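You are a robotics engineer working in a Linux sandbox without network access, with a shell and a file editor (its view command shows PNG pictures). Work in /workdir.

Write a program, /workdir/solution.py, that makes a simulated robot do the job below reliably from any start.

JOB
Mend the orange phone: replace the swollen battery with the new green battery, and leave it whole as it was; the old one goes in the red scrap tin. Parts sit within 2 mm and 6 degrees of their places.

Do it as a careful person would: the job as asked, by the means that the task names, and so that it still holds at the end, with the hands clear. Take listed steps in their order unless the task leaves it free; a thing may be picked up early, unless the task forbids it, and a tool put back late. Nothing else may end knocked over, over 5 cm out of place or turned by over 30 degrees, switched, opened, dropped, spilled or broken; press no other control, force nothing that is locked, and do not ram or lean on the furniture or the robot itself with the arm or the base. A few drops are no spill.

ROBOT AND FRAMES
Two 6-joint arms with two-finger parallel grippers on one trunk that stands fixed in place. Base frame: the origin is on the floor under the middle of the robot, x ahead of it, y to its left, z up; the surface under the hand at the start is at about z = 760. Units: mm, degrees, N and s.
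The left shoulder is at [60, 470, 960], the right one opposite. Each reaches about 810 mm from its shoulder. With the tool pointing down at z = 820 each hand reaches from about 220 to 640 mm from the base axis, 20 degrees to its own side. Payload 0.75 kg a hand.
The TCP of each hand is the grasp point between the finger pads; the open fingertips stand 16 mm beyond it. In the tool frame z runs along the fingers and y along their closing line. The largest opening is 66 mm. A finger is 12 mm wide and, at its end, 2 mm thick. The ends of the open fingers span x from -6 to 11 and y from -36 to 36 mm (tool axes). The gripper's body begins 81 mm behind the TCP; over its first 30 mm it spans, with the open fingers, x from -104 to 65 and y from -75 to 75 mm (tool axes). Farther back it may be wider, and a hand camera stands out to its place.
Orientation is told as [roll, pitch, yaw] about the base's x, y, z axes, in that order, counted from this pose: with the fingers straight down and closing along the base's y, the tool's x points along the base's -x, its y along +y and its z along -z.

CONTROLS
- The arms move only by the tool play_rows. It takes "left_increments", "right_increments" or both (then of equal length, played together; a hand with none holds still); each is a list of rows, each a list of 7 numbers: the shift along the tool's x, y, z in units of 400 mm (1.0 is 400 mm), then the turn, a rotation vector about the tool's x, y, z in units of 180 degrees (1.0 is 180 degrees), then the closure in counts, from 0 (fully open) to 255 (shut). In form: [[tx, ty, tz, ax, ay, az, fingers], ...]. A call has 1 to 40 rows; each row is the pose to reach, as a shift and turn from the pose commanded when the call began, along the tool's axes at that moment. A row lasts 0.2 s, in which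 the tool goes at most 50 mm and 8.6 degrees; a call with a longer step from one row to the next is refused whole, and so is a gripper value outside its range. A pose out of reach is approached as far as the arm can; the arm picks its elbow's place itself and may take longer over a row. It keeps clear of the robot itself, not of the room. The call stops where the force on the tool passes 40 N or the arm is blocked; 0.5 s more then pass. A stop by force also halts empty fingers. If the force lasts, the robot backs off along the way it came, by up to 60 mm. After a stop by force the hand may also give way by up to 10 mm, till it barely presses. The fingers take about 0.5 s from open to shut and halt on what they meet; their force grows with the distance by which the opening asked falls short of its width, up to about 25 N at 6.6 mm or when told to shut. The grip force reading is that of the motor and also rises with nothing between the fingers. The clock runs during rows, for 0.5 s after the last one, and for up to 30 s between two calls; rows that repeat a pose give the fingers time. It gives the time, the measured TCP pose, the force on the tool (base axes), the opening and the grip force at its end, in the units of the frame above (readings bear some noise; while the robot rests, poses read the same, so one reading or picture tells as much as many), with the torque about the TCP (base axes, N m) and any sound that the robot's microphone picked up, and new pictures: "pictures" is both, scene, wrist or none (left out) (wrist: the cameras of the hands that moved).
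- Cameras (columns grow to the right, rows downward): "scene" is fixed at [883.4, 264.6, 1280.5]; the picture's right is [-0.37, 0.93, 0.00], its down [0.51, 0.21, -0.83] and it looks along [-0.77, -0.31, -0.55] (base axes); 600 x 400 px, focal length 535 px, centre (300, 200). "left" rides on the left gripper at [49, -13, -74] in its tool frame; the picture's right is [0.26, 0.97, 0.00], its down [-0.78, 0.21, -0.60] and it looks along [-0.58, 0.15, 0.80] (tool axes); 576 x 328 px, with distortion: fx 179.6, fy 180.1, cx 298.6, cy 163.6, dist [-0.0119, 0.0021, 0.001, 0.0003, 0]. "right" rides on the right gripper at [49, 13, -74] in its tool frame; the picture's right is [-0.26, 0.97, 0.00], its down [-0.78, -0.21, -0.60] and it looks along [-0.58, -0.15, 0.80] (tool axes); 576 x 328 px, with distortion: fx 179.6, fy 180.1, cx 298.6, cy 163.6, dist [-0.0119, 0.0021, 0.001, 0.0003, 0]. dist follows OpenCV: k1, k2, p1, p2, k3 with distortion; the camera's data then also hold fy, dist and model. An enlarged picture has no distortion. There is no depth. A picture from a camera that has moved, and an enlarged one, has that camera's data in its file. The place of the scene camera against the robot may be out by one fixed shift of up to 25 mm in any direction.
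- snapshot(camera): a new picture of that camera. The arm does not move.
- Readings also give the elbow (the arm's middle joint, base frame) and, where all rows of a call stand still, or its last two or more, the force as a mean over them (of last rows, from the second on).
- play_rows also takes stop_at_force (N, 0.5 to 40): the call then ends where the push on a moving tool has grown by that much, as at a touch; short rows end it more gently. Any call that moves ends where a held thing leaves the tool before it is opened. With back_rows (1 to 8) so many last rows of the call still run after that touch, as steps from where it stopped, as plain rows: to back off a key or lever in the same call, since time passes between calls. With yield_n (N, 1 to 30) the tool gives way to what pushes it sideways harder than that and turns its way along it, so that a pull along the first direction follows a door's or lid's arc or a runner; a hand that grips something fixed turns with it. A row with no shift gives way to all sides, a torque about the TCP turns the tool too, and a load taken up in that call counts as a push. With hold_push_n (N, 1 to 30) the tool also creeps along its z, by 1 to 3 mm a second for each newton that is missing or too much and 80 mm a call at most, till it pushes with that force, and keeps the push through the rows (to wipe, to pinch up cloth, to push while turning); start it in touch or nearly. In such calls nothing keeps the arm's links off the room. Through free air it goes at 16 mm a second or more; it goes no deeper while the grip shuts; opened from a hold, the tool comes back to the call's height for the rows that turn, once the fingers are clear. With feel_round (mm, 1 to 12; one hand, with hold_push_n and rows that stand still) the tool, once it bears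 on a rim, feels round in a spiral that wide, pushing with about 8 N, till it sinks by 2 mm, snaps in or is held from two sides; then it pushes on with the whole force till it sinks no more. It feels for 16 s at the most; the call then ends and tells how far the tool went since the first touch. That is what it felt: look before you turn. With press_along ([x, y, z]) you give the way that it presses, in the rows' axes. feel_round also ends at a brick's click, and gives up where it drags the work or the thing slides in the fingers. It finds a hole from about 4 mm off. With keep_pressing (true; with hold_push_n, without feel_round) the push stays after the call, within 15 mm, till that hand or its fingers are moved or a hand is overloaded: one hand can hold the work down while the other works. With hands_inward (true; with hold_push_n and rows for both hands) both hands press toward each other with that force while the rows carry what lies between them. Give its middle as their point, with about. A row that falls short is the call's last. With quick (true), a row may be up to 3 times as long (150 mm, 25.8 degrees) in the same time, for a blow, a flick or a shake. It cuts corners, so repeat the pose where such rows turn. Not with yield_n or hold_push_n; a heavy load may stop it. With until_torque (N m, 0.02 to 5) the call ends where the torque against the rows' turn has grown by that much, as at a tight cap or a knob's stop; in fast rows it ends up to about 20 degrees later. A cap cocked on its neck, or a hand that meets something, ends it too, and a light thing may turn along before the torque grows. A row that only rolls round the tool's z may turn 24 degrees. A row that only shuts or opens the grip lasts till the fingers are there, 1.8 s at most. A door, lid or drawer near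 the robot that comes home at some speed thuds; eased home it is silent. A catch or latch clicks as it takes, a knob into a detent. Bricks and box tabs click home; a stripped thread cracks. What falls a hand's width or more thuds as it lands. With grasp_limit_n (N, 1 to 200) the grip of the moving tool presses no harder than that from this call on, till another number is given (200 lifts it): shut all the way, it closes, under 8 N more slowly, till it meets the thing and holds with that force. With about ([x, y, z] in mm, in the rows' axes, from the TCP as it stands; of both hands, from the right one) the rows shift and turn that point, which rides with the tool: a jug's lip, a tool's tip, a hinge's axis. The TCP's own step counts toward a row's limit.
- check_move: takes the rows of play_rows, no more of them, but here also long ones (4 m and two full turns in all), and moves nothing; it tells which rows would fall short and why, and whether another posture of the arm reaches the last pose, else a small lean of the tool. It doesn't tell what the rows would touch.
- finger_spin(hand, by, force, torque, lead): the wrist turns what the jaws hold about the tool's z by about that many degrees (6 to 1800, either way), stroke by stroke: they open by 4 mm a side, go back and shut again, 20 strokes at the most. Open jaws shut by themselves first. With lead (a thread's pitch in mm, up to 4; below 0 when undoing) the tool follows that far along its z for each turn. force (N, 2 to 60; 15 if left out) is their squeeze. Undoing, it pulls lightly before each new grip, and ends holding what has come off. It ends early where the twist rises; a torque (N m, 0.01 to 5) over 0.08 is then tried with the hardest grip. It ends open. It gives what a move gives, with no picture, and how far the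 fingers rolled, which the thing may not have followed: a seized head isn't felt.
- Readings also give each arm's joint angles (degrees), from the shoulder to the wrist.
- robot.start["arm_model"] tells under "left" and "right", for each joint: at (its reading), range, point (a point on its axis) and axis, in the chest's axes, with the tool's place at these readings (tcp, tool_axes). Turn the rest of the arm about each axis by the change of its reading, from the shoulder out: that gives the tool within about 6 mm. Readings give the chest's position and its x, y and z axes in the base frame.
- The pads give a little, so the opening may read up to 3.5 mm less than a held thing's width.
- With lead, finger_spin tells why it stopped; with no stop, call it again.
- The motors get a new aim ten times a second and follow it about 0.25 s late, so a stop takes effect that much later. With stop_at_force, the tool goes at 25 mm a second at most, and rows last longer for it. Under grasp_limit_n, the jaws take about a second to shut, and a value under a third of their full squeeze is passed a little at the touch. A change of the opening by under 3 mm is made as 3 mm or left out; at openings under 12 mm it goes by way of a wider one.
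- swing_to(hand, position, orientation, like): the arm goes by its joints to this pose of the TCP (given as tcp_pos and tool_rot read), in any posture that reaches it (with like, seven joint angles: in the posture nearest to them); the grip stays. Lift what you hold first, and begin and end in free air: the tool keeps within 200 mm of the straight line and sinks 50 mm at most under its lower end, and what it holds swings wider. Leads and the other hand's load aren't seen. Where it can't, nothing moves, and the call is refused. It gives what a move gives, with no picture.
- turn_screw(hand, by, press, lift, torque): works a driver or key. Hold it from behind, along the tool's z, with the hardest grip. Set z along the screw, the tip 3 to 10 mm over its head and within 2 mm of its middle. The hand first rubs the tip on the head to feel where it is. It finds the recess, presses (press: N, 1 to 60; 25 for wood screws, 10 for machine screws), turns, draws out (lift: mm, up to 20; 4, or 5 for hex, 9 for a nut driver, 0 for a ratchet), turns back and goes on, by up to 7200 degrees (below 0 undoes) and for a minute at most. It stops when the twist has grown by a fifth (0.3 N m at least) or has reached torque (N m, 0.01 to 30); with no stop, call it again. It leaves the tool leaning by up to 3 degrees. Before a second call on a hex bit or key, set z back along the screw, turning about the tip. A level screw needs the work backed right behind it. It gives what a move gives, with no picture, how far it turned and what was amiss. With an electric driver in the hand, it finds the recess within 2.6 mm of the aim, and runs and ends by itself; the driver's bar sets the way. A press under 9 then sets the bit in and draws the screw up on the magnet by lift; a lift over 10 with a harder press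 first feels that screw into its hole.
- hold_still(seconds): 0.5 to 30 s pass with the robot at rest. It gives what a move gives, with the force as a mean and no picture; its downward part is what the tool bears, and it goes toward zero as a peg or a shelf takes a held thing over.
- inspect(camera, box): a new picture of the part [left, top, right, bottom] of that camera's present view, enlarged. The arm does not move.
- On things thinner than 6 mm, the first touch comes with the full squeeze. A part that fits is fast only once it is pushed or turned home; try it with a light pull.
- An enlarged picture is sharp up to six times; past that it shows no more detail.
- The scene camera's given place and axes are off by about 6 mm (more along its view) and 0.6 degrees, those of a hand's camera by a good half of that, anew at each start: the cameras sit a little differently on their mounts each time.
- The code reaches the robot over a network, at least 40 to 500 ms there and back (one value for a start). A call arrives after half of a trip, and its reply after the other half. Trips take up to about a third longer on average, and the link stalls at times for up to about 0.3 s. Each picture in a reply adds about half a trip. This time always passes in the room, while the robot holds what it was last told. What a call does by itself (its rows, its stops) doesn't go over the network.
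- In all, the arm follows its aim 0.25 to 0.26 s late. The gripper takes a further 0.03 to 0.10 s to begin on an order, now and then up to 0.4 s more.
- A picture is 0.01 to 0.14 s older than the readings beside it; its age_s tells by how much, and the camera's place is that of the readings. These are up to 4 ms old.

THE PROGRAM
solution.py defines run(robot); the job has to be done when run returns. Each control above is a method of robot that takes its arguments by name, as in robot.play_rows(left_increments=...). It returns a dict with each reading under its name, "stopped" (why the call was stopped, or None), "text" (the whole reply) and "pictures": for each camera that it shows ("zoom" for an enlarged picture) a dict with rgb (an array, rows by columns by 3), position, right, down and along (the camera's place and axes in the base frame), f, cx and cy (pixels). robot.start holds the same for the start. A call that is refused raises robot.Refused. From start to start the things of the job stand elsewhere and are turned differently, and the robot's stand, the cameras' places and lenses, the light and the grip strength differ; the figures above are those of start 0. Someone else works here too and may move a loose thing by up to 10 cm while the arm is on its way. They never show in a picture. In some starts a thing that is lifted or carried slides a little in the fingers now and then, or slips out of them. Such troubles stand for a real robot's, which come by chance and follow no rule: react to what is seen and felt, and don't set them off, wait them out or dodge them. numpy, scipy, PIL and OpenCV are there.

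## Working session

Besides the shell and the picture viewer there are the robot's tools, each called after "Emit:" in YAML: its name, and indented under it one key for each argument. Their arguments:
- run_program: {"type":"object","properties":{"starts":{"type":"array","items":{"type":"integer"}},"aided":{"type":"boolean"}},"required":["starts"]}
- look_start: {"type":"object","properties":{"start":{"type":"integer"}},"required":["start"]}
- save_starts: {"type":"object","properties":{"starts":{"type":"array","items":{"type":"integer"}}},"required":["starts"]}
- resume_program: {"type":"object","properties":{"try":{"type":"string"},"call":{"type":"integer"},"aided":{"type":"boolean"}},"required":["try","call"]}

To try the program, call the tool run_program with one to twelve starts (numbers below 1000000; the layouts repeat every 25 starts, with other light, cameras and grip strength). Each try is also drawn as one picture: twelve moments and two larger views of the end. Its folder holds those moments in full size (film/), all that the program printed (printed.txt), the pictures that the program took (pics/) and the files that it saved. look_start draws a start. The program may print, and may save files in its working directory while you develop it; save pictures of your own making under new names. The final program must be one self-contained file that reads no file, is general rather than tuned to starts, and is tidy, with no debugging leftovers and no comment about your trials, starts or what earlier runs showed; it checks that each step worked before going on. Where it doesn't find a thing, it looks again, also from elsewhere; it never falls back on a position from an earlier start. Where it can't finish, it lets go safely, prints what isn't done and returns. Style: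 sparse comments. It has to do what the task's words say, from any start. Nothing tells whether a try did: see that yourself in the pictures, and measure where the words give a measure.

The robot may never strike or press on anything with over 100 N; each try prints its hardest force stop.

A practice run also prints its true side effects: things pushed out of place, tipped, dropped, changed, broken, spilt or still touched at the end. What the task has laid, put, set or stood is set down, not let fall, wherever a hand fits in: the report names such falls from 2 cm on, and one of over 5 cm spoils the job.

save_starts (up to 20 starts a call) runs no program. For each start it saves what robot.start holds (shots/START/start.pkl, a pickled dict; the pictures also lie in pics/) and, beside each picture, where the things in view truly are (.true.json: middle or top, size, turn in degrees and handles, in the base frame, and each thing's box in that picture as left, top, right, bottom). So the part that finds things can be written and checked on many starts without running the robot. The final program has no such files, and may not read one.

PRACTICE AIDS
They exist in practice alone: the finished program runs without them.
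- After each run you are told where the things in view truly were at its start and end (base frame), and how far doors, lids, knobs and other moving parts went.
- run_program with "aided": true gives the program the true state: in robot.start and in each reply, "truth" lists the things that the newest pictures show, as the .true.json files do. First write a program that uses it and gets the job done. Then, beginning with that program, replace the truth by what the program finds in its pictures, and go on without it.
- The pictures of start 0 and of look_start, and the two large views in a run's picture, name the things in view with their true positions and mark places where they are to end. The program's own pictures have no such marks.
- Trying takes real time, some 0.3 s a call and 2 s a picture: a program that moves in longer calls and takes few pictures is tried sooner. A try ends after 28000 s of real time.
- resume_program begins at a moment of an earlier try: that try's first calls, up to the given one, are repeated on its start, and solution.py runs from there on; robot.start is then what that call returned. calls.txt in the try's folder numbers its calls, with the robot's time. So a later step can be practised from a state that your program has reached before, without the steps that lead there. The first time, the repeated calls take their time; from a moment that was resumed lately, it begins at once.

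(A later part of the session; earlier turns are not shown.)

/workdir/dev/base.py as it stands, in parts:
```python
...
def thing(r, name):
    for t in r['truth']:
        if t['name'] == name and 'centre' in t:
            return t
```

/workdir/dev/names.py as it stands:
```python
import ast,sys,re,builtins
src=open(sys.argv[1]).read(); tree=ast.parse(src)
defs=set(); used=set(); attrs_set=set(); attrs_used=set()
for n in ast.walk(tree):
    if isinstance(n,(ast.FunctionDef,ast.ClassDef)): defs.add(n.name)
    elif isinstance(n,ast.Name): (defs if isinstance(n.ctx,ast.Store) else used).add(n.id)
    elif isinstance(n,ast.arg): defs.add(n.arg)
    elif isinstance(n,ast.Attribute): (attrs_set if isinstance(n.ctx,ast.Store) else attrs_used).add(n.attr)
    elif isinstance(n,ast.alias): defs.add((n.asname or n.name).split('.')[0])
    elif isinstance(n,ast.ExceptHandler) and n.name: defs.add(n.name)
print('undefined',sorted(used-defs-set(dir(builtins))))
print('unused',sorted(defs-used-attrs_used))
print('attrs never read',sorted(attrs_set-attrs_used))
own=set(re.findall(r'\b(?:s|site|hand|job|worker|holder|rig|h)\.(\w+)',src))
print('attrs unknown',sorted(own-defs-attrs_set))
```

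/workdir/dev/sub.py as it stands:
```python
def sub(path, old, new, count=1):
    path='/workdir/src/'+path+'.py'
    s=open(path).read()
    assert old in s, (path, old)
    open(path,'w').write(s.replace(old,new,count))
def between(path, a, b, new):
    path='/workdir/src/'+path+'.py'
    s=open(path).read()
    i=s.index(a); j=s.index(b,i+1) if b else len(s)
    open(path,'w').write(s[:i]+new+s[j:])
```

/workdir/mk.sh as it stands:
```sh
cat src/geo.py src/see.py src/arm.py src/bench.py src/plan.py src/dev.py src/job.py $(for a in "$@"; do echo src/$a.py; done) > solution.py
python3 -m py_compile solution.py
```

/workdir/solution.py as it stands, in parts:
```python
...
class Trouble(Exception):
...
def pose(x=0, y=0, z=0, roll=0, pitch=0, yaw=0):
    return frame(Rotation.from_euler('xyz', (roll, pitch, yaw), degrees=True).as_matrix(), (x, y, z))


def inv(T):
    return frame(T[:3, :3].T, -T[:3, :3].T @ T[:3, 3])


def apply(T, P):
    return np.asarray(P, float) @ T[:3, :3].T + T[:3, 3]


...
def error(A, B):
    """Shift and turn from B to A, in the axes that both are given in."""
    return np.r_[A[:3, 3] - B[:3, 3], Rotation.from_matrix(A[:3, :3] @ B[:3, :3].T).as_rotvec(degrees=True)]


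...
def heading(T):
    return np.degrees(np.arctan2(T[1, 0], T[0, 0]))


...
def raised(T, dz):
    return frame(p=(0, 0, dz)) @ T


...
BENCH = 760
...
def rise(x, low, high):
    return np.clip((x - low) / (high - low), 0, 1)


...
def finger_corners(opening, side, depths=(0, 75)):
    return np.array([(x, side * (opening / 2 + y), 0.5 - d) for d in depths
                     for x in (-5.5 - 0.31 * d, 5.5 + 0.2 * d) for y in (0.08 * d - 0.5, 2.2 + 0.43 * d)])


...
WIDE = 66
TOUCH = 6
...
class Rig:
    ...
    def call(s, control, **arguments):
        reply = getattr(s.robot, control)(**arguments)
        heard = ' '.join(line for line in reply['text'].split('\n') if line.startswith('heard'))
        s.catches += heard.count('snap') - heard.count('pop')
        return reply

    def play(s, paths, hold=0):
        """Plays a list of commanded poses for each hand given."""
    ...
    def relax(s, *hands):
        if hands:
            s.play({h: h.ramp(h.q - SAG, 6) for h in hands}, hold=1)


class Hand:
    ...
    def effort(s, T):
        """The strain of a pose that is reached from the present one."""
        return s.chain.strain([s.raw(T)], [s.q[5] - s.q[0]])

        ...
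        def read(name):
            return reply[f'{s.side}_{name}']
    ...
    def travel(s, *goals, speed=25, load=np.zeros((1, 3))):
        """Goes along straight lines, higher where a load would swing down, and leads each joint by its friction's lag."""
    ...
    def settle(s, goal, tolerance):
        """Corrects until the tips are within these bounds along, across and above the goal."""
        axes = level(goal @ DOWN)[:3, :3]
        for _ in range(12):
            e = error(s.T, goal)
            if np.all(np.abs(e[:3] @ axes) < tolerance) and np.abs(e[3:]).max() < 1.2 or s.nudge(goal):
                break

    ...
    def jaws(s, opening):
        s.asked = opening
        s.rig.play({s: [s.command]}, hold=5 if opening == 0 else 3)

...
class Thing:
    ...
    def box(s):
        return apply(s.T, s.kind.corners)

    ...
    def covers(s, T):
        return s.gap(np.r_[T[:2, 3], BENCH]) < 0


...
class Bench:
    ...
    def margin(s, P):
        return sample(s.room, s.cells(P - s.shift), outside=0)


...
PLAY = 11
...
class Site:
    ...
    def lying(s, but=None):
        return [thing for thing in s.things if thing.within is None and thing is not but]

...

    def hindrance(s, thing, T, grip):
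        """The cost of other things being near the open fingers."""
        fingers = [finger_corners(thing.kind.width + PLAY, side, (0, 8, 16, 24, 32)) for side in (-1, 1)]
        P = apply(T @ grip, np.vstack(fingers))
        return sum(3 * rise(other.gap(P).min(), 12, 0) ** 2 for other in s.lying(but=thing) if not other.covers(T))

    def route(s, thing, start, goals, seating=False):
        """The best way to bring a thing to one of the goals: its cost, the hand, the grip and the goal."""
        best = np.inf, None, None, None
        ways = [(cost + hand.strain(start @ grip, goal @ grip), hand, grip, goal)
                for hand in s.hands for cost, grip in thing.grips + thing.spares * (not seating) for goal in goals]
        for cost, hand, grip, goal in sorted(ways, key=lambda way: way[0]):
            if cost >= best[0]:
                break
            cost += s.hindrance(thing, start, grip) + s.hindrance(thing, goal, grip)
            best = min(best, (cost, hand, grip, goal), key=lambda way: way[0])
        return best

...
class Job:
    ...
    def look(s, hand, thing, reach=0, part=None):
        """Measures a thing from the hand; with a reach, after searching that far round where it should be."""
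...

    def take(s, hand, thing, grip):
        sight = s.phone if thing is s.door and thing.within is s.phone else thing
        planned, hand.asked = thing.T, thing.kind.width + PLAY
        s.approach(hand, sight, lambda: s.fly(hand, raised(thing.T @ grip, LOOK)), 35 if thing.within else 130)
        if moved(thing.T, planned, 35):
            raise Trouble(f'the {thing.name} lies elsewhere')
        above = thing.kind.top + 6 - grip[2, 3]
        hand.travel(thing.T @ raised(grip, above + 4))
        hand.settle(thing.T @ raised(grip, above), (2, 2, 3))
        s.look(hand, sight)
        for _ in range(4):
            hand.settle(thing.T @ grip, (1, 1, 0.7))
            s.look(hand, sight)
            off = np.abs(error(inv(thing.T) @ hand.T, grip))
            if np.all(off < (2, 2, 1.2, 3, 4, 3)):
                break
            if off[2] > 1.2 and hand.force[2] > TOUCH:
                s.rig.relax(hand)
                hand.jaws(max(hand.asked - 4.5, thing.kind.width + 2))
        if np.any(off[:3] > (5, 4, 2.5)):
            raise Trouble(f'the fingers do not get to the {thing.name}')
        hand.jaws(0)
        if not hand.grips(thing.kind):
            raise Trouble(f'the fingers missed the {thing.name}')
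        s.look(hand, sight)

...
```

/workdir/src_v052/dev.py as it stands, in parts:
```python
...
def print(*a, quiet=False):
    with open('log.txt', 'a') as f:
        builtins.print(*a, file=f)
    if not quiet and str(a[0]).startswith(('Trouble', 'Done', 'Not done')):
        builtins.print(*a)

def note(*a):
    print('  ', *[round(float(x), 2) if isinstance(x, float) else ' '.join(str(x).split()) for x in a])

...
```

```bash
cd /workdir && python3 - <<'EOF'
exec(open('/workdir/dev/sub.py').read())
between('job', '        above = thing.kind.top + 6 - grip[2, 3]\n', '        if np.any(off[:3] > (5, 4, 2.5)):', '''        above = thing.kind.top + 6 - grip[2, 3]
        hand.travel(thing.T @ raised(grip, above + 4 + s.site.overtopped(thing, grip)))
        for height, tolerance in [(above, (2, 2, 3))] + [(0, (1, 1, 0.7))] * 4:
            hand.settle(thing.T @ raised(grip, height), tolerance)
            s.look(hand, sight)
            off = np.abs(error(inv(thing.T) @ hand.T, grip))
            if np.all(off < (2, 2, 1.2, 3, 4, 3)):
                break
            if off[2] > height + tolerance[2] + 0.5 and hand.force[2] > TOUCH:
                s.make_room(hand, thing, grip)
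''')
sub('job', '    def take(s, hand, thing, grip):', '''    def make_room(s, hand, thing, grip):
        """Frees a finger that has landed on something. The opening jaws push aside what is taller than the thing."""
        s.rig.relax(hand)
        opening = hand.asked
        note('make room', (inv(thing.T) @ hand.T)[2, 3])  #DEV
        if thing.within is None and (inv(thing.T) @ hand.T)[2, 3] > thing.kind.top + 0.5:
            hand.travel(raised(hand.T, 6))
            hand.jaws(14)
            hand.settle(thing.T @ raised(grip, thing.kind.top - 1.5), (1.5, 1.5, 0.7))
            hand.jaws(min(thing.kind.width + 2 * PLAY, WIDE))
        hand.jaws(max(opening - 4, thing.kind.width + 2))

    def take(s, hand, thing, grip):''')
between('plan', '    def hindrance(s, thing, T, grip):', '    def route(', '''    def clearances(s, thing, T, grip):
        """The other things, each with its distance from the open fingers."""
        fingers = [finger_corners(thing.kind.width + PLAY, side, (0, 8, 16, 24, 32)) for side in (-1, 1)]
        P = apply(T @ grip, np.vstack(fingers))
        return [(other, other.gap(P).min()) for other in s.lying(but=thing) if not other.covers(T)]

    def hindrance(s, thing, T, grip):
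        return sum(3 * rise(gap, 12, 0) ** 2 for _, gap in s.clearances(thing, T, grip))

    def overtopped(s, thing, grip):
        """By how much the things near the open fingers stand higher than the one to be gripped."""
        tops = [other.box()[:, 2].max() for other, gap in s.clearances(thing, thing.T, grip) if gap < 12]
        return np.clip(max(tops, default=0) - thing.box()[:, 2].max(), 0, 20)

''')
EOF
cat > src/x11.py <<'EOF'


_carry = Job.carry
_rng = np.random.default_rng()
_done = set()
def _beside(s, thing, goal):
    key = thing.name, s.old.within is s.tin
    if key in _done or thing is s.phone or key == ('door', False):
        return _carry(s, thing, goal)
    _done.add(key)
    hand = thing.within
    other = s.tin if thing is s.old else s.phone
    def options():
        out = []
        for turn in (0, 180) if other is s.phone else (0, 90, 180, 270):
            half = other.kind.width / 2 if turn % 180 == 0 else 55
            for side in (-1, 1):
                T = pose(*other.T[:2, 3], BENCH, yaw=heading(other.T) + turn) @ pose(shift - (thing.kind.middle if thing is s.door else 0), side * (half + thing.kind.width / 2 + gap))
                sole = apply(T, thing.kind.sole)
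                free = min(o.gap(sole).min() for o in s.site.lying(but=other) if o is not thing) > 5 and s.site.bench.margin(sole).min() > 12
                out.append((hand.effort(T @ inv(thing.place)) + (0 if free else np.inf), T))
        return min(out, key=lambda o: o[0])
    shift, gap = _rng.uniform(-10, 10), _rng.uniform(0.8, 2.5)
    cost, T = options()
    if cost == np.inf:
        print('NO PLACE for', thing.name)
        return _carry(s, thing, goal)
    _carry(s, thing, T)
    try:
        s.look(hand, other, 130)
    except Trouble:
        other.misses = 0
    T = options()[1]
    hand.travel(raised(T, other.kind.top + 4) @ inv(thing.place), speed=8)
    hand.settle(raised(T, other.kind.top + 2) @ inv(thing.place), (0.7, 0.7, 1))
    hand.asked = min(hand.opening + 8, WIDE)
    s.rig.play({hand: [hand.command]}, 4)
    hand.jaws(0)
    s.rig.call('snapshot', camera='scene')
    print('DROPPED', thing.name, gap)
    raise Trouble('injected drop of the ' + thing.name)
Job.carry = _beside
EOF
sh mk.sh x11 && python3 dev/names.py solution.py | head -1
```

```text
undefined []
```

Emit:
run_program:
  starts: [131,132,133,134,135]
  aided: true

```text
start 131: the program ran to its end; ended at 746 s after 465 calls; force stops 1, the hardest at 52 N; side effects: none; picture: runs/053_start131/film.png
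truly, at the start (base frame, mm): orange phone middle [345.0, 34.0, 767.0], turned -99.0 degrees; new green battery middle [451.0, -84.0, 779.0], turned -80.0 degrees; orange battery door middle [330.0, 36.0, 772.0], turned -99.0 degrees; red scrap tin top [417.0, 211.0, 764.0], turned 151.0 degrees; red scrap tin middle [417.0, 211.0, 771.0], turned 151.0 degrees; battery rest middle [451.0, -84.0, 768.0], turned -80.0 degrees; scrap circuit board middle [607.0, 267.0, 765.0], turned -87.0 degrees; scrap tray middle [610.0, 210.0, 775.0], turned -87.0 degrees; scrap circuit board middle [610.0, 211.0, 765.0], turned -87.0 degrees; star screwdriver middle [612.0, -102.0, 765.0], turned 1.0 degrees; cross-head screwdriver middle [612.0, -130.0, 765.0], turned -2.0 degrees; flat screwdriver middle [612.0, -74.0, 765.0], turned 4.0 degrees; cleaning brush middle [620.0, -195.0, 768.0], turned 0.0 degrees; plastic pry tool middle [610.0, -35.0, 762.0], turned 2.0 degrees; kitchen scale tare button middle [764.0, 145.0, 779.0], slid to -0.0 (shut 0.0, open 2.0); small steel dish middle [650.0, -275.0, 774.0], turned -90.0 degrees
truly, at the end (base frame, mm): orange phone middle [353.0, 6.0, 767.0], turned -167.0 degrees; new green battery middle [451.0, -84.0, 779.0], turned -80.0 degrees; orange battery door middle [446.0, 55.0, 762.0], turned -172.0 degrees; swollen battery middle [333.0, 135.0, 763.0], turned 43.0 degrees; red scrap tin top [297.0, 96.0, 770.0], turned 158.0 degrees; red scrap tin middle [297.0, 96.0, 777.0], turned 158.0 degrees; battery rest middle [451.0, -84.0, 768.0], turned -80.0 degrees; scrap tray middle [610.0, 210.0, 775.0], turned -87.0 degrees; scrap circuit board middle [607.0, 267.0, 765.0], turned -87.0 degrees; scrap circuit board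 middle [610.0, 211.0, 765.0], turned -87.0 degrees; scrap circuit board middle [613.0, 155.0, 765.0], turned -87.0 degrees; cleaning brush middle [620.0, -195.0, 768.0], turned 0.0 degrees; black test lead plug middle [595.0, -474.0, 797.0], turned -90.0 degrees; small steel dish middle [650.0, -275.0, 774.0], turned -90.0 degrees; black test lead middle [660.0, -382.0, 765.0]; multimeter dial middle [648.0, -490.0, 794.0], turned to 0.0 degrees (shut 0.0, open 100.0)
truly, parts that move: kitchen scale tare button slides from 0 (shut) to 2 (open) mm: -0 at the start, -0 to -0 on the way, -0 at the end; multimeter dial turns from 0 (shut) to 100 (open) degrees: 0 at the start, 0 to 0 on the way, 0 at the end
Trouble: injected drop of the swollen battery
Trouble: the fingers do not get to the swollen battery
Trouble: stopped in row 7 (left hand): the held thing left the tool; the commanded pose is now the measured one
Trouble: the fingers do not get to the swollen battery
Trouble: the tin is not where it was
Trouble: stopped in row 4 (left hand): the force on the tool passed its limit at 52 N (the readings are from after the stop); the commanded pose is now the measured one
Trouble: the swollen battery is not where it was
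Trouble: the swollen battery is not where it was
Trouble: the swollen battery is not where it was
Trouble: the swollen battery is not where it was
Trouble: the swollen battery is not where it was
Trouble: the swollen battery is not where it was
Trouble: the swollen battery is not where it was
Not done: put the swollen battery in the tin, fit the new battery, refit the door, put the phone back

start 132: the program ran to its end; ended at 640 s after 538 calls; force stops 0; side effects: none; picture: runs/053_start132/film.png
truly, at the start (base frame, mm): orange phone middle [330.0, 47.0, 767.0], turned -75.0 degrees; new green battery middle [466.0, -98.0, 779.0], turned -114.0 degrees; orange battery door middle [315.0, 43.0, 772.0], turned -75.0 degrees; red scrap tin top [469.0, 219.0, 764.0], turned -84.0 degrees; red scrap tin middle [469.0, 219.0, 771.0], turned -84.0 degrees; battery rest middle [466.0, -98.0, 768.0], turned -114.0 degrees; scrap tray middle [610.0, 210.0, 775.0], turned -87.0 degrees; scrap circuit board middle [613.0, 155.0, 765.0], turned -87.0 degrees; scrap circuit board middle [610.0, 211.0, 765.0], turned -87.0 degrees; scrap circuit board middle [607.0, 267.0, 765.0], turned -87.0 degrees; star screwdriver middle [612.0, -102.0, 765.0], turned 1.0 degrees; cross-head screwdriver middle [612.0, -130.0, 765.0], turned -2.0 degrees; flat screwdriver middle [612.0, -74.0, 765.0], turned 4.0 degrees
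truly, at the end (base frame, mm): orange phone middle [331.0, 46.0, 767.0], turned -76.0 degrees; orange battery door middle [316.0, 42.0, 772.0], turned -76.0 degrees; swollen battery middle [438.0, 217.0, 767.0], turned -177.0 degrees; red scrap tin top [439.0, 214.0, 764.0], turned -87.0 degrees; red scrap tin middle [439.0, 214.0, 771.0], turned -87.0 degrees; battery rest middle [466.0, -98.0, 768.0], turned -114.0 degrees; scrap circuit board middle [607.0, 267.0, 765.0], turned -87.0 degrees; scrap tray middle [610.0, 210.0, 775.0], turned -87.0 degrees; scrap circuit board middle [610.0, 211.0, 765.0], turned -87.0 degrees; cleaning brush middle [620.0, -195.0, 768.0], turned 0.0 degrees; cross-head screwdriver middle [612.0, -130.0, 765.0], turned -2.0 degrees; black test lead plug middle [595.0, -474.0, 797.0], turned -90.0 degrees; scrap circuit board middle [613.0, 155.0, 765.0], turned -87.0 degrees; star screwdriver middle [612.0, -102.0, 765.0], turned 1.0 degrees; small steel dish middle [650.0, -275.0, 774.0], turned -90.0 degrees; flat screwdriver middle [612.0, -74.0, 765.0], turned 4.0 degrees
truly, parts that move: kitchen scale tare button slides from 0 (shut) to 2 (open) mm: -0 at the start, -0 to -0 on the way, -0 at the end
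Trouble: injected drop of the swollen battery
Trouble: the fingers do not get to the swollen battery
Trouble: injected drop of the new battery
Trouble: injected drop of the door
Done.

start 133: the program ran to its end; ended at 569 s after 385 calls; force stops 0; side effects: rp new on the floor; picture: runs/053_start133/film.png
truly, at the start (base frame, mm): orange phone middle [361.0, 53.0, 767.0], turned -81.0 degrees; new green battery middle [440.0, -49.0, 779.0], turned -65.0 degrees; orange battery door middle [346.0, 50.0, 772.0], turned -81.0 degrees; red scrap tin top [385.0, 193.0, 764.0], turned -94.0 degrees; battery rest middle [440.0, -49.0, 768.0], turned -65.0 degrees; red scrap tin middle [385.0, 193.0, 771.0], turned -94.0 degrees; flat screwdriver middle [612.0, -74.0, 765.0], turned 4.0 degrees; star screwdriver middle [612.0, -102.0, 765.0], turned 1.0 degrees; cross-head screwdriver middle [612.0, -130.0, 765.0], turned -2.0 degrees; plastic pry tool middle [610.0, -35.0, 762.0], turned 2.0 degrees; scrap tray middle [610.0, 210.0, 775.0], turned -87.0 degrees; scrap circuit board middle [610.0, 211.0, 765.0], turned -87.0 degrees; scrap circuit board middle [607.0, 267.0, 765.0], turned -87.0 degrees; scrap circuit board middle [613.0, 155.0, 765.0], turned -87.0 degrees; cleaning brush middle [620.0, -195.0, 768.0], turned 0.0 degrees; small steel dish middle [650.0, -275.0, 774.0], turned -90.0 degrees
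truly, at the end (base frame, mm): orange phone middle [336.0, 27.0, 767.0], turned 174.0 degrees; orange battery door middle [421.0, 31.0, 762.0], turned 178.0 degrees; swollen battery middle [384.0, 197.0, 767.0], turned 176.0 degrees; red scrap tin top [384.0, 198.0, 764.0], turned -94.0 degrees; red scrap tin middle [384.0, 198.0, 771.0], turned -94.0 degrees; scrap tray middle [610.0, 210.0, 775.0], turned -87.0 degrees; scrap circuit board middle [610.0, 211.0, 765.0], turned -87.0 degrees; scrap circuit board middle [607.0, 267.0, 765.0], turned -87.0 degrees; scrap circuit board middle [613.0, 155.0, 765.0], turned -87.0 degrees; battery rest middle [440.0, -49.0, 768.0], turned -65.0 degrees; plastic pry tool middle [610.0, -35.0, 762.0], turned 2.0 degrees; cleaning brush middle [620.0, -195.0, 768.0], turned 0.0 degrees; kitchen scale tare button middle [764.0, 145.0, 779.0], slid to -0.0 (shut 0.0, open 2.0); cross-head screwdriver middle [612.0, -130.0, 765.0], turned -2.0 degrees; black test lead plug middle [595.0, -474.0, 797.0], turned -90.0 degrees; star screwdriver middle [612.0, -102.0, 765.0], turned 1.0 degrees
truly, parts that move: kitchen scale tare button slides from 0 (shut) to 2 (open) mm: -0 at the start, -0 to -0 on the way, -0 at the end
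Trouble: injected drop of the swollen battery
Trouble: injected drop of the new battery
Trouble: the new battery is not where it was
Trouble: the new battery is not where it was
Trouble: the new battery is not where it was
Trouble: the new battery is not where it was
Trouble: the new battery is not where it was
Trouble: the new battery is not where it was
Trouble: the new battery is not where it was
Trouble: the new battery is not where it was
Trouble: the new battery is not where it was
Trouble: the new battery is not where it was
Trouble: the new battery is not where it was
Not done: fit the new battery, refit the door, put the phone back

start 134: the program ran to its end; ended at 1096 s after 789 calls; force stops 0; side effects: none; picture: runs/053_start134/film.png
truly, at the start (base frame, mm): orange phone middle [381.0, 163.0, 767.0], turned -66.0 degrees; new green battery middle [343.0, 48.0, 779.0], turned -62.0 degrees; orange battery door middle [367.0, 157.0, 772.0], turned -66.0 degrees; red scrap tin top [400.0, 299.0, 764.0], turned -75.0 degrees; battery rest middle [343.0, 48.0, 768.0], turned -62.0 degrees; red scrap tin middle [400.0, 299.0, 771.0], turned -75.0 degrees; scrap tray middle [560.0, 260.0, 775.0], turned -87.0 degrees; scrap circuit board middle [560.0, 261.0, 765.0], turned -87.0 degrees; flat screwdriver middle [562.0, -24.0, 765.0], turned 4.0 degrees; star screwdriver middle [562.0, -52.0, 765.0], turned 1.0 degrees; cross-head screwdriver middle [562.0, -80.0, 765.0], turned -2.0 degrees; scrap circuit board middle [563.0, 205.0, 765.0], turned -87.0 degrees; plastic pry tool middle [560.0, 15.0, 762.0], turned 2.0 degrees; cleaning brush middle [570.0, -145.0, 768.0], turned 0.0 degrees
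truly, at the end (base frame, mm): orange phone middle [383.0, 164.0, 767.0], turned -66.0 degrees; orange battery door middle [369.0, 157.0, 772.0], turned -66.0 degrees; swollen battery middle [398.0, 314.0, 767.0], turned -167.0 degrees; red scrap tin top [397.0, 314.0, 764.0], turned -77.0 degrees; red scrap tin middle [397.0, 314.0, 771.0], turned -77.0 degrees; battery rest middle [250.0, 44.0, 768.0], turned -96.0 degrees; scrap circuit board middle [557.0, 317.0, 765.0], turned -87.0 degrees; scrap tray middle [560.0, 260.0, 775.0], turned -87.0 degrees; scrap circuit board middle [560.0, 261.0, 765.0], turned -87.0 degrees; black test lead plug middle [545.0, -424.0, 797.0], turned -90.0 degrees; scrap circuit board middle [563.0, 205.0, 765.0], turned -87.0 degrees; red test lead plug middle [545.0, -456.0, 797.0], turned -90.0 degrees; cleaning brush middle [570.0, -145.0, 768.0], turned 0.0 degrees; small steel dish middle [600.0, -225.0, 774.0], turned -90.0 degrees; black test lead middle [610.0, -332.0, 765.0]; cross-head screwdriver middle [562.0, -80.0, 765.0], turned -2.0 degrees
truly, parts that move: kitchen scale tare button slides from 0 (shut) to 2 (open) mm: -0 at the start, -0 to -0 on the way, -0 at the end; multimeter dial turns from 0 (shut) to 100 (open) degrees: 0 at the start, 0 to 0 on the way, 0 at the end
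Trouble: injected drop of the swollen battery
Trouble: the fingers do not get to the swollen battery
Trouble: injected drop of the new battery
Trouble: the fingers do not get to the new battery
Trouble: the fingers do not get to the new battery
Trouble: the fingers do not get to the new battery
Trouble: the fingers do not get to the new battery
Trouble: the fingers do not get to the new battery
Trouble: the new battery is not where it was
Trouble: the door lies elsewhere
Done.

start 135: the program ran to its end; ended at 817 s after 678 calls; force stops 0; side effects: scrap tray was pushed out of place; picture: runs/053_start135/film.png
truly, at the start (base frame, mm): orange phone middle [422.0, 70.0, 767.0], turned -136.0 degrees; new green battery middle [393.0, -68.0, 779.0], turned -70.0 degrees; orange battery door middle [411.0, 81.0, 772.0], turned -136.0 degrees; red scrap tin top [433.0, 219.0, 764.0], turned -81.0 degrees; red scrap tin middle [433.0, 219.0, 771.0], turned -81.0 degrees; battery rest middle [393.0, -68.0, 768.0], turned -70.0 degrees; scrap tray middle [610.0, 210.0, 775.0], turned -87.0 degrees; scrap circuit board middle [610.0, 211.0, 765.0], turned -87.0 degrees; scrap circuit board middle [607.0, 267.0, 765.0], turned -87.0 degrees; flat screwdriver middle [612.0, -74.0, 765.0], turned 4.0 degrees; star screwdriver middle [612.0, -102.0, 765.0], turned 1.0 degrees; scrap circuit board middle [613.0, 155.0, 765.0], turned -87.0 degrees; cross-head screwdriver middle [612.0, -130.0, 765.0], turned -2.0 degrees; plastic pry tool middle [610.0, -35.0, 762.0], turned 2.0 degrees; cleaning brush middle [620.0, -195.0, 768.0], turned 0.0 degrees; small steel dish middle [650.0, -275.0, 774.0], turned -90.0 degrees
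truly, at the end (base frame, mm): orange phone middle [422.0, 65.0, 767.0], turned -137.0 degrees; orange battery door middle [412.0, 76.0, 772.0], turned -137.0 degrees; swollen battery middle [561.0, 217.0, 767.0], turned 121.0 degrees; red scrap tin top [558.0, 220.0, 764.0], turned -88.0 degrees; battery rest middle [393.0, -68.0, 768.0], turned -70.0 degrees; red scrap tin middle [558.0, 220.0, 771.0], turned -88.0 degrees; cleaning brush middle [620.0, -195.0, 768.0], turned 0.0 degrees; cross-head screwdriver middle [612.0, -130.0, 765.0], turned -2.0 degrees; black test lead plug middle [595.0, -474.0, 797.0], turned -90.0 degrees; star screwdriver middle [612.0, -102.0, 765.0], turned 1.0 degrees; small steel dish middle [650.0, -275.0, 774.0], turned -90.0 degrees; red test lead plug middle [595.0, -506.0, 797.0], turned -90.0 degrees; flat screwdriver middle [612.0, -74.0, 765.0], turned 4.0 degrees; scrap circuit board middle [667.0, 199.0, 765.0], turned -89.0 degrees; scrap circuit board middle [666.0, 256.0, 765.0], turned -89.0 degrees; scrap tray middle [674.0, 199.0, 775.0], turned -88.0 degrees
truly, parts that move: kitchen scale tare button slides from 0 (shut) to 2 (open) mm: -0 at the start, -0 to -0 on the way, -0 at the end; multimeter dial turns from 0 (shut) to 100 (open) degrees: 0 at the start, 0 to 0 on the way, 0 at the end
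Trouble: injected drop of the swollen battery
Trouble: the fingers do not get to the swollen battery
Trouble: injected drop of the new battery
Trouble: the fingers do not get to the new battery
Trouble: injected drop of the door
Trouble: the fingers do not get to the door
Done.
```

```bash
cd /workdir && awk '/DROPPED/{p=1} p' runs/053_start131/log.txt | cut -c1-210 | head -75
```

```text
DROPPED swollen battery 2.2242070205568716
Trouble: injected drop of the swollen battery
   at call 152 [('left', array([447.8, 263.7, 788.3]), 0.0, array([ 4.7, -2.6, -1.5])), ('right', array([ 298.6, -280.6,  965.2]), 65.9, array([ 1.7,  1.1, -0.5]))]
   truth: phone [354, 30, 767] y-82 t0 | new [451, -84, 779] y10 t0 | door [446, 55, 762] y-82 t0 | old [447, 267, 763] y151 t0
   #159 scene phone MOVED to [348.1 27.7 757.2 0.2 -0.3 -81.2] from [370.4 28.9 758.3 0.4 0. -86.1] 0
   #161 left wide old at [446. 263.7 750.6 0.2 0.1 151.9] tip [ 2.1 0.5 71.9 0.2 10.1 -179.6] [[0.9, 0.89]]
   #162 left zoom old at [445.7 263.4 753.4 -1.1 1.4 151.9] tip [ 0.4 -1.5 69.1 -1.1 11.5 -179.9] 1.0
   scrapped 35.66 -6.41
   fetch swollen battery left [ 0. 0. 2.5 0. 10. 180. ] 3.3
   #165 left wide old at [446.6 263.6 751.8 0.4 0.8 152.1] tip [ 0. -0.7 49. 1.7 9.2 -179.8] [[0.88, 0.96]]
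   #166 left zoom old at [445.9 263.5 753.5 -0.5 1.2 152.2] tip [ -0.9 -1.9 47.3 0.7 9.7 179.9] 0.99
   left settled 2 [-0.8 -0.1 0.6] [0. 0.4 0.1] F [ 0.2 -0.1 1.8]
   #170 left zoom old at [445.5 264.2 755.3 -0.9 -1. 152.3] tip [ 0.5 0.5 10. -0.5 8.2 179.9] 0.86
   left settled 1 [0.2 0.2 2.8] [-0.6 -0.3 -0.5] F [-5.6 3.6 11. ]
   #173 left zoom old at [445.1 264.2 754.4 -1.6 -0.8 152.4] tip [ -0.5 -0.5 6.3 -0.8 10.2 178.9] 0.88
   make room 6.56
   left settled 3 [0.3 0.5 0.7] [-0.1 -0. -0.1] F [-0.1 0.8 9.9]
   left settled 0 [ 0.1 -2.8 3.9] [-0.2 0.1 -0.4] F [-4. 0.9 13.9]
   #184 left zoom old at [453.8 278.7 752.9 -4.3 2.9 151.2] tip [ 0. 19.1 9.3 -2.8 13.8 -179.8] 0.81
   make room 9.78
   left settled 3 [ 0.8 -1. 1.3] [-0.3 -0.1 0. ] F [-1.8 -2.5 11.4]
   left settled 0 [1.2 6.7 5.4] [-0. -0.5 0.5] F [ 0.7 1.9 15.3]
   #195 left zoom old at [461.8 292.3 752.8 -0.7 2.3 152.6] tip [ -0.7 9.2 8.1 3.7 8.8 179.6] 0.99
   make room 8.85
   left settled 2 [ 0.9 -2.5 2.2] [ 0.3 -0.1 0. ] F [-1.9 -1. 9.9]
   left settled 0 [1.8 0.1 5.2] [-0.4 -0.3 0.2] F [-2.4 -0.2 15.6]
   #205 left zoom old at [468.1 302.6 756.1 -0.1 -2.4 152.8] tip [ -0.7 11.9 4.3 0.8 4.9 180. ] 0.73
   make room 5.38
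Trouble: the fingers do not get to the swollen battery
   at call 207 [('left', array([463.9, 291.1, 761.4]), 35.8, array([-2.6,  1. , -0.7])), ('right', array([ 298.6, -280.7,  965.2]), 65.9, array([ 1.5,  1.1, -0.5]))]
   truth: phone [354, 30, 767] y-82 t0 | new [451, -84, 779] y10 t0 | door [446, 55, 762] y-82 t0 | old [476, 314, 763] y152 t0
   #210 scene tin MOVED to [430.4 247.4 755. 0.6 1.4 -28.4] from [418.8 206.5 759.8 -0. -0.9 -27.8] 0
   #212 left wide old at [477.3 313.5 749.9 -0. -0. 153.1] tip [ 5. 13.8 66.2 -0.4 0.5 179.6] [[0.71, 0.85]]
   #213 left zoom old at [476.9 312.9 752.7 -0.6 2.4 152.6] tip [ 2. 12.5 63.7 -1. 3. -180. ] 0.99
   scrapped 52.61 -7.12
   fetch swollen battery left [ 0. 0. 1.6 0. 0. 180. ] 4.1
   #216 left wide old at [477.2 313.5 751.8 0.1 0.4 152.9] tip [ -1.4 1.1 48. 0.3 -1.9 179.8] [[0.72, 0.84], [0.65, 0.45]]
   #217 left zoom old at [477. 313.3 753.4 -2.7 2.4 153.2] tip [ -3.1 -1.4 46.3 -2.5 0.1 179.5] 0.95
   left settled 2 [-1.7 1.5 -0.8] [0.1 0.5 0.2] F [-0.2 1.3 4.1]
   #221 left zoom old at [476.2 313.9 753.3 -0.4 2.3 152.9] tip [ 0.8 -0.9 10.5 2.3 0.4 -179.5] 0.99
   left settled 1 [-0.1 2.6 1.4] [ 0.6 -0.3 0.8] F [-2.4 3. 8.6]
   #224 left zoom old at [476.6 313.8 753.7 -0.4 2.4 153.1] tip [ 0.4 -2.4 2.7 0.3 -0.1 179.7] 0.97
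   left settled 0 [-0.3 2.2 1. ] [ 0.3 -0.3 -0.3] F [-5.1 4.5 11.8]
   #226 left zoom old at [476.7 313.9 753.7 -0.4 2.4 153.1] tip [ 0.3 -2.1 2.6 -0.1 -0.2 179.8] 0.96
   left settled 0 [-0.2 2.2 0.8] [-0.2 -0.1 -0.2] F [-7.3 5.3 15.1]
   #228 left zoom old at [476.7 314. 753.5 -0.4 2.3 153.1] tip [ 0.1 -2.1 2.6 -0.1 -0.2 -179.7] 0.96
   left settled 0 [0. 2. 0.8] [-0.2 -0.1 0.3] F [-7.4 6.1 16. ]
   #230 left zoom old at [476.6 313.9 753.3 -0.9 2.6 153.2] tip [ -0.1 -2.2 2.6 -0.5 0.5 -179.5] 0.96
   #232 left zoom old at [477.8 315.9 754.4 0.6 1.7 152.8] tip [ -0.7 0.3 1.6 1. -0.6 -179.6] 0.92
#233 t352.3 left at [479.5 314.1 800.7] lag [ 0.   0.  -4.1] F [ 0.3  0.1 -1.6] q [19.3 28.7 96.7  3.2 51.6 -9.6] aim [0. 0. 0. 0. 0. 0.] open 0.0 ['stopped in row 7 (left hand): the held thing left the tool; t
Trouble: stopped in row 7 (left hand): the held thing left the tool; the commanded pose is now the measured one
   at call 233 [('left', array([479.5, 314.1, 800.7]), 0.0, array([ 0.3,  0.1, -1.6])), ('right', array([ 298.6, -280.7,  965.2]), 65.9, array([1.2, 1. , 0.1]))]
   truth: phone [354, 30, 767] y-82 t0 | new [451, -84, 779] y10 t0 | door [446, 55, 762] y-82 t0 | old [473, 304, 763] y151 t0
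   #242 left wide old at [472.9 301.7 753.2 -0.1 -0.1 152.2] tip [ -10.6 -13.7 67.8 -0.2 0.5 -179.4] [[0.87, 0.91], [0.6, 0.55]]
   #243 left zoom old at [473.1 301.9 753.5 -2.1 1.2 152.2] tip [ -12. -15.9 66.8 -2.2 1.7 -179.5] 1.0
   scrapped 40.9 -6.35
   fetch swollen battery left [-14. 0. 2.5 0. 10. 180. ] 4.5
   #246 left wide old at [471.4 301.3 753.7 0.1 -0. 152. ] tip [ -15.5 -2. 48. 2.6 8.5 -179.3] [[0.63, 0.97], [0.72, 0.5]]
   #247 left zoom old at [471.5 301.5 753.3 -1.9 2.6 152.2] tip [ -17.7 -3.4 47.5 0.7 11.2 -179.8] 0.9
   left settled 0 [ 1. -0.3 13.2] [-0.1 0.2 -0. ] F [-3.7 1.6 14.7]
   #250 left zoom old at [471.5 301.8 753.6 -1.7 -0.1 152.2] tip [-14.5 0.3 24.8 0. 7. 179.4] 0.86
   make room 25.26
   left settled 3 [1.6 0.3 1.6] [-0.1 -0.4 -0.1] F [-3.3 1.8 6.8]
   left settled 0 [3.3 4.2 5.3] [-0.4 -0.2 0.4] F [ 0.4 1.6 13.3]
   #261 left zoom old at [471.3 291.9 753.6 -2.2 -1.6 150.6] tip [ -12.2 -13.7 7.5 -0.4 8.1 -178.2] 0.96
   make room 8.17
   left settled 2 [0.9 2.8 2.1] [-0.1 -0.5 0.3] F [-3.9 2.6 7.3]
   left settled 1 [3.3 1.3 5.7] [-0.2 -0.5 -0.1] F [ 2.6 1.5 18.2]
   #272 left zoom old at [468.5 281.7 754.2 -2.5 0.8 147.4] tip [ -14.3 -12.6 6.5 0. 12. -177.4] 0.93
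   make room 8.32
   left settled 5 [ 1.3 -0.9 0.8] [-0.4 -0.2 -0.2] F [ 0.8 -0.4 9.7]
   left settled 0 [-0.3 2.5 4.7] [-0.1 -0.2 0.1] F [-1.8 2.6 9.5]
   #285 left zoom old at [463.3 276.4 753.7 -0.7 -1.7 147. ] tip [ -14.8 -9.8 8.2 2.1 7.3 -179.2] 0.97
   make room 8.68
   left settled 3 [0.8 2.1 2. ] [ 0.2 -0.2 -0. ] F [0.2 1.7 6.6]
```

```bash
cd /workdir && awk '/DROPPED/{p=1} p' runs/053_start135/log.txt | cut -c1-210 | head -50
```

```text
DROPPED swollen battery 2.2741907187730384
Trouble: injected drop of the swollen battery
   at call 157 [('left', array([377. , 215. , 785.9]), 0.0, array([ 1.9, -1.1, -2.2])), ('right', array([ 299. , -278.2,  963.9]), 66.0, array([ 2.2,  1.9, -0.2]))]
   truth: phone [324, 49, 767] y265 t0 | new [393, -68, 779] y20 t0 | door [426, 65, 762] y266 t0 | old [364, 215, 763] y-77 t0
   #166 left wide old at [358.6 212.3 748.9 0.1 0.1 -72.4] tip [ 5. 18.9 74. -0.1 9.6 -2.9] [[0.9, 0.98], [0.75, 0.44]]
   #167 left zoom old at [358.4 212.3 748.9 1. -2.2 -72.5] tip [ 8. 20.3 73.4 -1.2 11.8 -3. ] 1.0
   scrapped 56.96 -10.94
   fetch swollen battery left [0. 0. 1.6 0. 0. 0. ] 2.74
   #170 left wide old at [363.3 213.9 749.7 0.1 0.3 -71.9] tip [ 1.4 -4.4 45.3 1. -2.6 -0.4] [[0.95, 0.91], [0.66, 0.6], [0.66, 0.58]]
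   #171 left zoom old at [362.9 214. 750.2 1.4 1.1 -71.8] tip [ 0.9 -2.9 44.8 -0.3 -3.5 -0.4] 0.96
   left settled 0 [ 2.9 1.3 11.9] [-0.1 -0.2 -0.1] F [-3.9 3. 19. ]
   #174 left zoom old at [361.6 214.3 749.8 0.7 1.3 -71.8] tip [ 3.2 2.5 23.6 1. -0.7 0.1] 0.97
   make room 24.89
   left settled 2 [0.8 0.6 2.3] [-0.1 0.2 -0.2] F [ 0.6 0.6 14.6]
   left settled 0 [ 3.1 -0.9 5.4] [-0.4 -0.6 -0.2] F [-2.7 -0.7 14.9]
   #184 left zoom old at [375.4 215.5 748.9 0.7 -0.6 -72.7] tip [ 0.3 -14.3 8.1 0.5 1.4 0.6] 0.98
   make room 9.32
   left settled 2 [ 2.9 -0.4 3.3] [-0.3 -0.3 0.1] F [-1.4 0. 10.5]
   left settled 0 [3.5 2. 6.7] [-0.5 -0.4 -0.7] F [-2.2 0.4 19.2]
   #194 left zoom old at [391.6 215.4 748.5 0.1 -1.3 -73.7] tip [ -0.9 -13.4 8.8 1.1 0.2 0.7] 0.98
   make room 10.88
   left settled 2 [3.8 0.2 3.6] [-0.2 -0.3 0.3] F [-4.2 1.4 17.3]
   left settled 0 [5.6 2.2 7.2] [-0.5 -1.1 -0.8] F [-1.8 -1.5 20.3]
   #204 left zoom old at [405.7 214. 748.4 0.3 -1.1 -74.2] tip [ 0.5 -10.9 8.9 0.5 -1.2 -0.2] 0.94
   make room 10.28
   left settled 2 [2.8 0.8 4.1] [-0.2 0. 0. ] F [-0.6 0.7 8.4]
   left settled 0 [3. 4. 7.3] [-0.5 -0.9 -0.4] F [-1.8 0.5 17.2]
   #214 left zoom old at [421.7 214.6 748.7 0.3 -0.8 -73.7] tip [ -0.7 -11.5 8.6 0.7 -1. -0.9] 0.97
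   make room 9.73
   left settled 2 [2.6 1. 3.4] [-0.2 -0.3 -0.3] F [-4.8 3.1 11.7]
Trouble: the fingers do not get to the swollen battery
   at call 222 [('left', array([425.7, 211. , 757.6]), 36.3, array([-2.4,  0.7,  8.4])), ('right', array([ 299. , -278.5,  963.9]), 66.0, array([ 2. ,  1.9, -0.3]))]
   truth: phone [324, 49, 767] y265 t0 | new [393, -68, 779] y20 t0 | door [426, 65, 762] y266 t0 | old [438, 214, 763] y-81 t0
   #225 scene tin MOVED to [507.9 228. 765.9 -0.7 -0.7 -83.6] from [440.5 225.7 759.8 0.4 -0.5 -75.3] 0
   #227 left wide old at [448.3 214.3 751. 0.4 -0.3 -75.7] tip [-20.1 -25.9 62.2 -0.7 -19.9 2.3] [[0.9, 0.97], [0.62, 0.63], [0.62, 0.63]]
   #228 left zoom old at [447. 216.6 752.1 -0.3 -3.9 -76.9] tip [-13. -26.3 61.8 0.2 -16.3 3.2] 0.96
   scrapped 35.03 -7.72
   fetch swollen battery left [ 0. 0. 2.5 0. 10. 0. ] 3.7
   #231 left wide old at [434.3 212.2 749.3 0. -0.3 -76.6] tip [ 0. 12.9 49.3 -0.3 6.1 -0.3] [[0.88, 0.95]]
   #232 left zoom old at [433.9 212.6 749.9 -0.5 -2.8 -76.9] tip [ 2.5 12.7 48.8 0.3 8.5 0.1] 1.0
   left settled 0 [-0.5 0.7 12.5] [-0.2 0.1 -0.1] F [-6.2 3.3 18.7]
   #235 left zoom old at [433.4 214.2 749.7 -7.8 0.9 -76.4] tip [ 0.2 -2.3 23.8 7.5 6.2 0.3] 0.87
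   make room 25.56
   left settled 5 [1.6 1.1 2.8] [-0.2 -0.1 -0.3] F [ 0.6 -1.2 10. ]
   left settled 0 [ 4.6 -0.3 7.7] [-0.4 -0.3 -0.5] F [-0.7 -3.8 23.9]
   #248 left zoom old at [443.8 212.9 750.3 -0.4 -1.3 -76.6] tip [ 1.2 -10. 9.4 -7.1 11.4 -1.4] 0.87
   make room 11.9
   left settled 3 [-1. -0.2 0.4] [ 0.1 -0.2 -0.1] F [ 1.8 -2.2 4.2]
   left settled 1 [ 0.4 -1.4 4.5] [-0.2 -0. -0.2] F [-4.4 1.2 7.9]
   #259 left zoom old at [458.8 216.7 749.7 -0.3 -4.9 -79.1] tip [ 2. -16.9 7.4 0.1 13.4 2.3] 0.89
```

```bash
cd /workdir && awk '/DROPPED/{p=1} p' runs/053_start131/log.txt | cut -c1-190 | sed -n 76,135p | grep -v "wide\|make room"; echo ------; awk '/DROPPED new/{p=1} p' runs/053_start133/log.txt | cut -c1-190 | head -16; grep -B6 "DROPPED new" runs/053_start133/log.txt | cut -c1-190
```

```text
   left settled 0 [ 2.4 -1. 5.2] [-0.3 0.3 -0.1] F [ 0.3 1.3 17.6]
   #296 left zoom old at [459.4 265.2 754.3 -0.9 -0.5 142.6] tip [ -12.8 -11.7 6.6 -0.7 11. -175.9] 0.92
   left settled 2 [-0. 2.6 1.1] [ 0. -0.1 0.3] F [ 3.1 -0.5 7.2]
Trouble: the fingers do not get to the swollen battery
   at call 304 [('left', array([471.5, 257.1, 761.8]), 35.5, array([0.9, 0.3, 2.8])), ('right', array([ 298.3, -280.6,  965.4]), 65.9, array([-0.3, -0.2, -0.7]))]
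   truth: phone [354, 30, 767] y-82 t0 | new [451, -84, 779] y10 t0 | door [446, 55, 762] y-82 t0 | old [455, 258, 763] y139 t0
   #307 scene tin MOVED to [399.1 214.9 754.4 1.1 1.4 -41. ] from [433.5 246.1 759.8 0. 0. -28.4] 0
   #310 left zoom old at [450.4 254.6 758.4 -1.2 -9.8 140.3] tip [ 9.8 -15.8 59.4 -1.3 10.2 -178. ] 0.86
   scrapped 35.4 -1.41
   fetch swollen battery left [ 12. 0. 2.5 0. 10. 180. ] 5.0
   #314 left zoom old at [450.7 254.9 754.1 -0.2 -2.9 140.2] tip [ 13.5 -1.3 54.5 1.3 16.9 -179.6] 0.95
   left settled 2 [-0.2 0.1 0.9] [ 0.1 -0. 0.1] F [ 0.6 -0.6 0.9]
   #318 left zoom old at [451.3 255.7 755.6 0.3 -2.5 140.4] tip [ 12.1 1. 10.6 0.6 10.4 180. ] 0.97
   left settled 1 [-0.3 -0.9 1.6] [ 0.2 -0. 0. ] F [-4. 1.7 7.8]
   #321 left zoom old at [451.3 255.7 756. -0.4 -2.6 140.5] tip [ 12.3 0.8 3.6 -1. 9.9 179.4] 0.96
   #323 left zoom old at [452.3 256.2 755. 0. -1.1 140.1] tip [ 12.4 1.3 5.1 -0.4 11.2 -180. ] 0.95
   #326 left held old at [404.3 214.3 794.4 0.2 -0.4 139.5] tip [ 13. 1.8 8.2 0. 10.8 179.5] 0.76
   #327  scene tin NOT FOUND 0
   #330 left held old at [403.4 214.6 795.9 -0.1 -0.3 139.4] tip [ 13. 1.8 8.2 -0. 10.3 179.7] 0.81
   #331  scene tin NOT FOUND 0
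   #334 left held old at [403.7 214.4 797.7 -0.3 -0.5 138.9] tip [ 12.9 2. 8.2 -0. 9.8 179.7] 0.83
Trouble: the tin is not where it was
   at call 334 [('left', array([392.7, 221.3, 806. ]), 35.8, array([ 3.7, -1.4, -3.1])), ('right', array([ 298.3, -280.6,  965.4]), 65.9, array([-0.6,  0. ,  0. ]))]
   truth: phone [354, 30, 767] y-82 t0 | new [451, -84, 779] y10 t0 | door [446, 55, 762] y-82 t0 | old [406, 217, 808] y138 t4
   #337  scene tin NOT FOUND 0
   #340 left held old at [330.9 150.3 800.8 -0.3 1.4 138.3] tip [ 12.3 1.6 5.3 -0. 10.9 -179.6] 0.89
   left lowered 5 [ 1. -0.8 10.5 -0.2 -0.1 0.1] F [ 1.9 -0.2 7.6]
#348 t526.9 left at [326.3 156.2 771.5] lag [ 0.   0.  -4.1] F [ 0.5 -0.9  0.1] q [48.  33.2 96.   3.7 59.   5.2] aim [0. 0. 0. 0. 0. 0.] open 9.9 ['stopped in row 4 (left hand): the force o
Trouble: stopped in row 4 (left hand): the force on the tool passed its limit at 52 N (the readings are from after the stop); the commanded pose is now the measured one
   at call 348 [('left', array([326.3, 156.2, 771.5]), 9.9, array([ 0.5, -0.9,  0.1])), ('right', array([ 298.3, -280.6,  965.4]), 65.9, array([ 0.9, -0.6,  0.1]))]
   truth: phone [354, 30, 767] y-82 t0 | new [451, -84, 779] y10 t0 | door [446, 55, 762] y-82 t0 | old [337, 150, 763] y146 t0
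   #355 scene tin MOVED to [280.4 98.4 755.4 1.7 -4.3 -31.4] from [402.8 213.7 759.8 0. 0. -41. ] 0
   hunt tin 280.0 70.0 [[0.94, 0.96]]
   #361 left zoom old at [331.6 146.1 754. 0.4 0.6 146.8] tip [ -1.8 -3.5 69.7 0.2 20.9 172.3] 0.89
   scrapped 38.1 -6.73
   fetch swollen battery left [ 0. 0. 3.3 0. 20. 180. ] 4.9
   #365 left zoom old at [333. 146.8 753.9 -14.8 -3.8 146.8] tip [ 3.9 -11.2 48.5 -16.1 15. 175.8] 0.83
   left settled 1 [ 0.5 -2.4 4.2] [-0.1 0.1 -0.2] F [ 2.5 -4.4 13.2]
   #369 left zoom old at [336. 155.9 752.7 -0.3 -0.2 146.5] tip [ -3.9 14.3 16.3 15.5 22.9 -175. ] 0.62
Trouble: the swollen battery is not where it was
   at call 369 [('left', array([331.3, 141.7, 768.9]), 44.5, array([ 2.5, -4.4, 13.2])), ('right', array([ 298.3, -280.6,  965.4]), 65.9, array([ 0.8, -0.7, -0.2]))]
   truth: phone [354, 29, 767] y-82 t0 | new [451, -84, 779] y10 t0 | door [446, 55, 762] y-82 t0 | old [337, 150, 763] y146 t0
   #375 left zoom old at [333.7 147.4 753.9 1. -0.5 146.5] tip [ -6.4 7.6 61.9 0.8 -0.5 178.6] 0.93
   scrapped 40.52 -6.81
   fetch swollen battery left [-14. 0. 1.6 0. 0. 180. ] 5.3
   #379 left zoom old at [334.5 147.7 754.8 0.1 -0.6 146.9] tip [-13.1 1. 46.6 -1. -0. 179.4] 0.98
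   left settled 2 [-0.8 -0.9 0.4] [0.2 0.3 0.2] F [-0.6 0.1 2.7]
   #383 left zoom old at [333.4 147.6 757.5 -1.2 -4.8 147.5] tip [-13.3 0.2 9.8 -1.2 -3.9 179.7] 0.86
   left settled 1 [ 2.2 -0.5 4.2] [-1.3 -0.8 -0.7] F [-5.5 5.8 16.6]
   #386 left zoom old at [333.5 147.6 757.6 -1.1 -6.1 148.7] tip [-15.6 0.8 6.3 -0.1 -2.2 178.2] 0.79
------
DROPPED new battery 1.021443972162545
Trouble: injected drop of the new battery
   at call 259 [('left', array([441.4, 219.7, 965.4]), 65.8, array([ 0.4, -0.5, -1.9])), ('right', array([285.6,  27.6, 777.4]), 0.0, array([1.1, 2.3, 0.2]))]
   truth: phone [325, 30, 767] y267 t0 | new [283, 30, 763] y86 t0 | door [421, 31, 762] y268 t0 | old [384, 197, 767] y266 t0
   fetch new battery left [ 0. 0. 3.3 0. 20. 0. ] 4.14
   #268 left wide new at [281.6 19. 759.3 0.1 0.1 88.9] tip [ 9.1 -4.8 49.8 -0.2 19.6 -3.9] [[1.15, 1.0]]
   #269 left zoom new at [281.6 19. 758.6 -1.3 -1.6 88.7] tip [10.5 -6. 50.1 1.3 21.4 -3.1] 0.96
   left settled 2 [-0.1 -0.7 1. ] [ 0.1 -0.3 0.3] F [-0.1 -0.5 0.8]
   #273 left zoom new at [280.2 18.2 759.9 -2. -1.1 88.2] tip [ 0.6 -2.1 10.8 0.3 19.4 0.9] 0.97
   left settled 1 [-0.7 -0.5 3.2] [ 0. 0.3 -0.1] F [-0.1 0.6 7.7]
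   #276 left zoom new at [280.6 18.8 760.1 -2.3 -0.5 88.5] tip [-1.3 -0.2 6.3 0.3 19.7 -0.2] 0.99
   make room 6.54
   left settled 2 [ 1. -0.2 -0.4] [0.1 0.1 0. ] F [ 0.9 -0.5 0.7]
   left settled 0 [ 1.2 -3. 3.2] [-0.1 -0. 0.8] F [-1.3 4.9 7.6]
   #285 left zoom new at [266.4 19.7 759.6 -5.1 -0.4 89.3] tip [ 0.4 -17.7 5.5 2.9 20. 0.5] 0.9
   make room 5.83
   #250 right zoom new at [440.2 -52.1 774.1 0.4 -1.9 23.6] tip [ 1.3 0.1 0.9 -0.2 -0.6 -0.2] 0.88
   #253 right held new at [281.6 33.1 795.9 -0.3 0.2 87.3] tip [ 0.8 0.3 1.2 0. -0.8 0.1] 0.95
   #253 right wide phone at [327. 25.2 761.6 0.5 0.2 -94.5] tip [ -5.3 -45.9 35.9 0.2 -0.3 -178.1] [[0.6, 0.87]]
   #254 right held new at [281.5 32.8 796. -0.3 0.3 87.5] tip [ 1.2 0.2 1.1 -0. -0.8 -0.1] 0.93
   #254 right zoom phone at [327.3 25.1 761.1 0.6 0.2 -94.6] tip [ -5.3 -46.1 36.5 0.3 -0.4 -178. ] 0.98
   right settled 1 [-0.1 -0.1 0.2] [-0.1 -0.1 -0.4] F [ 1.7 3.7 -0.8]
DROPPED new battery 1.021443972162545
```

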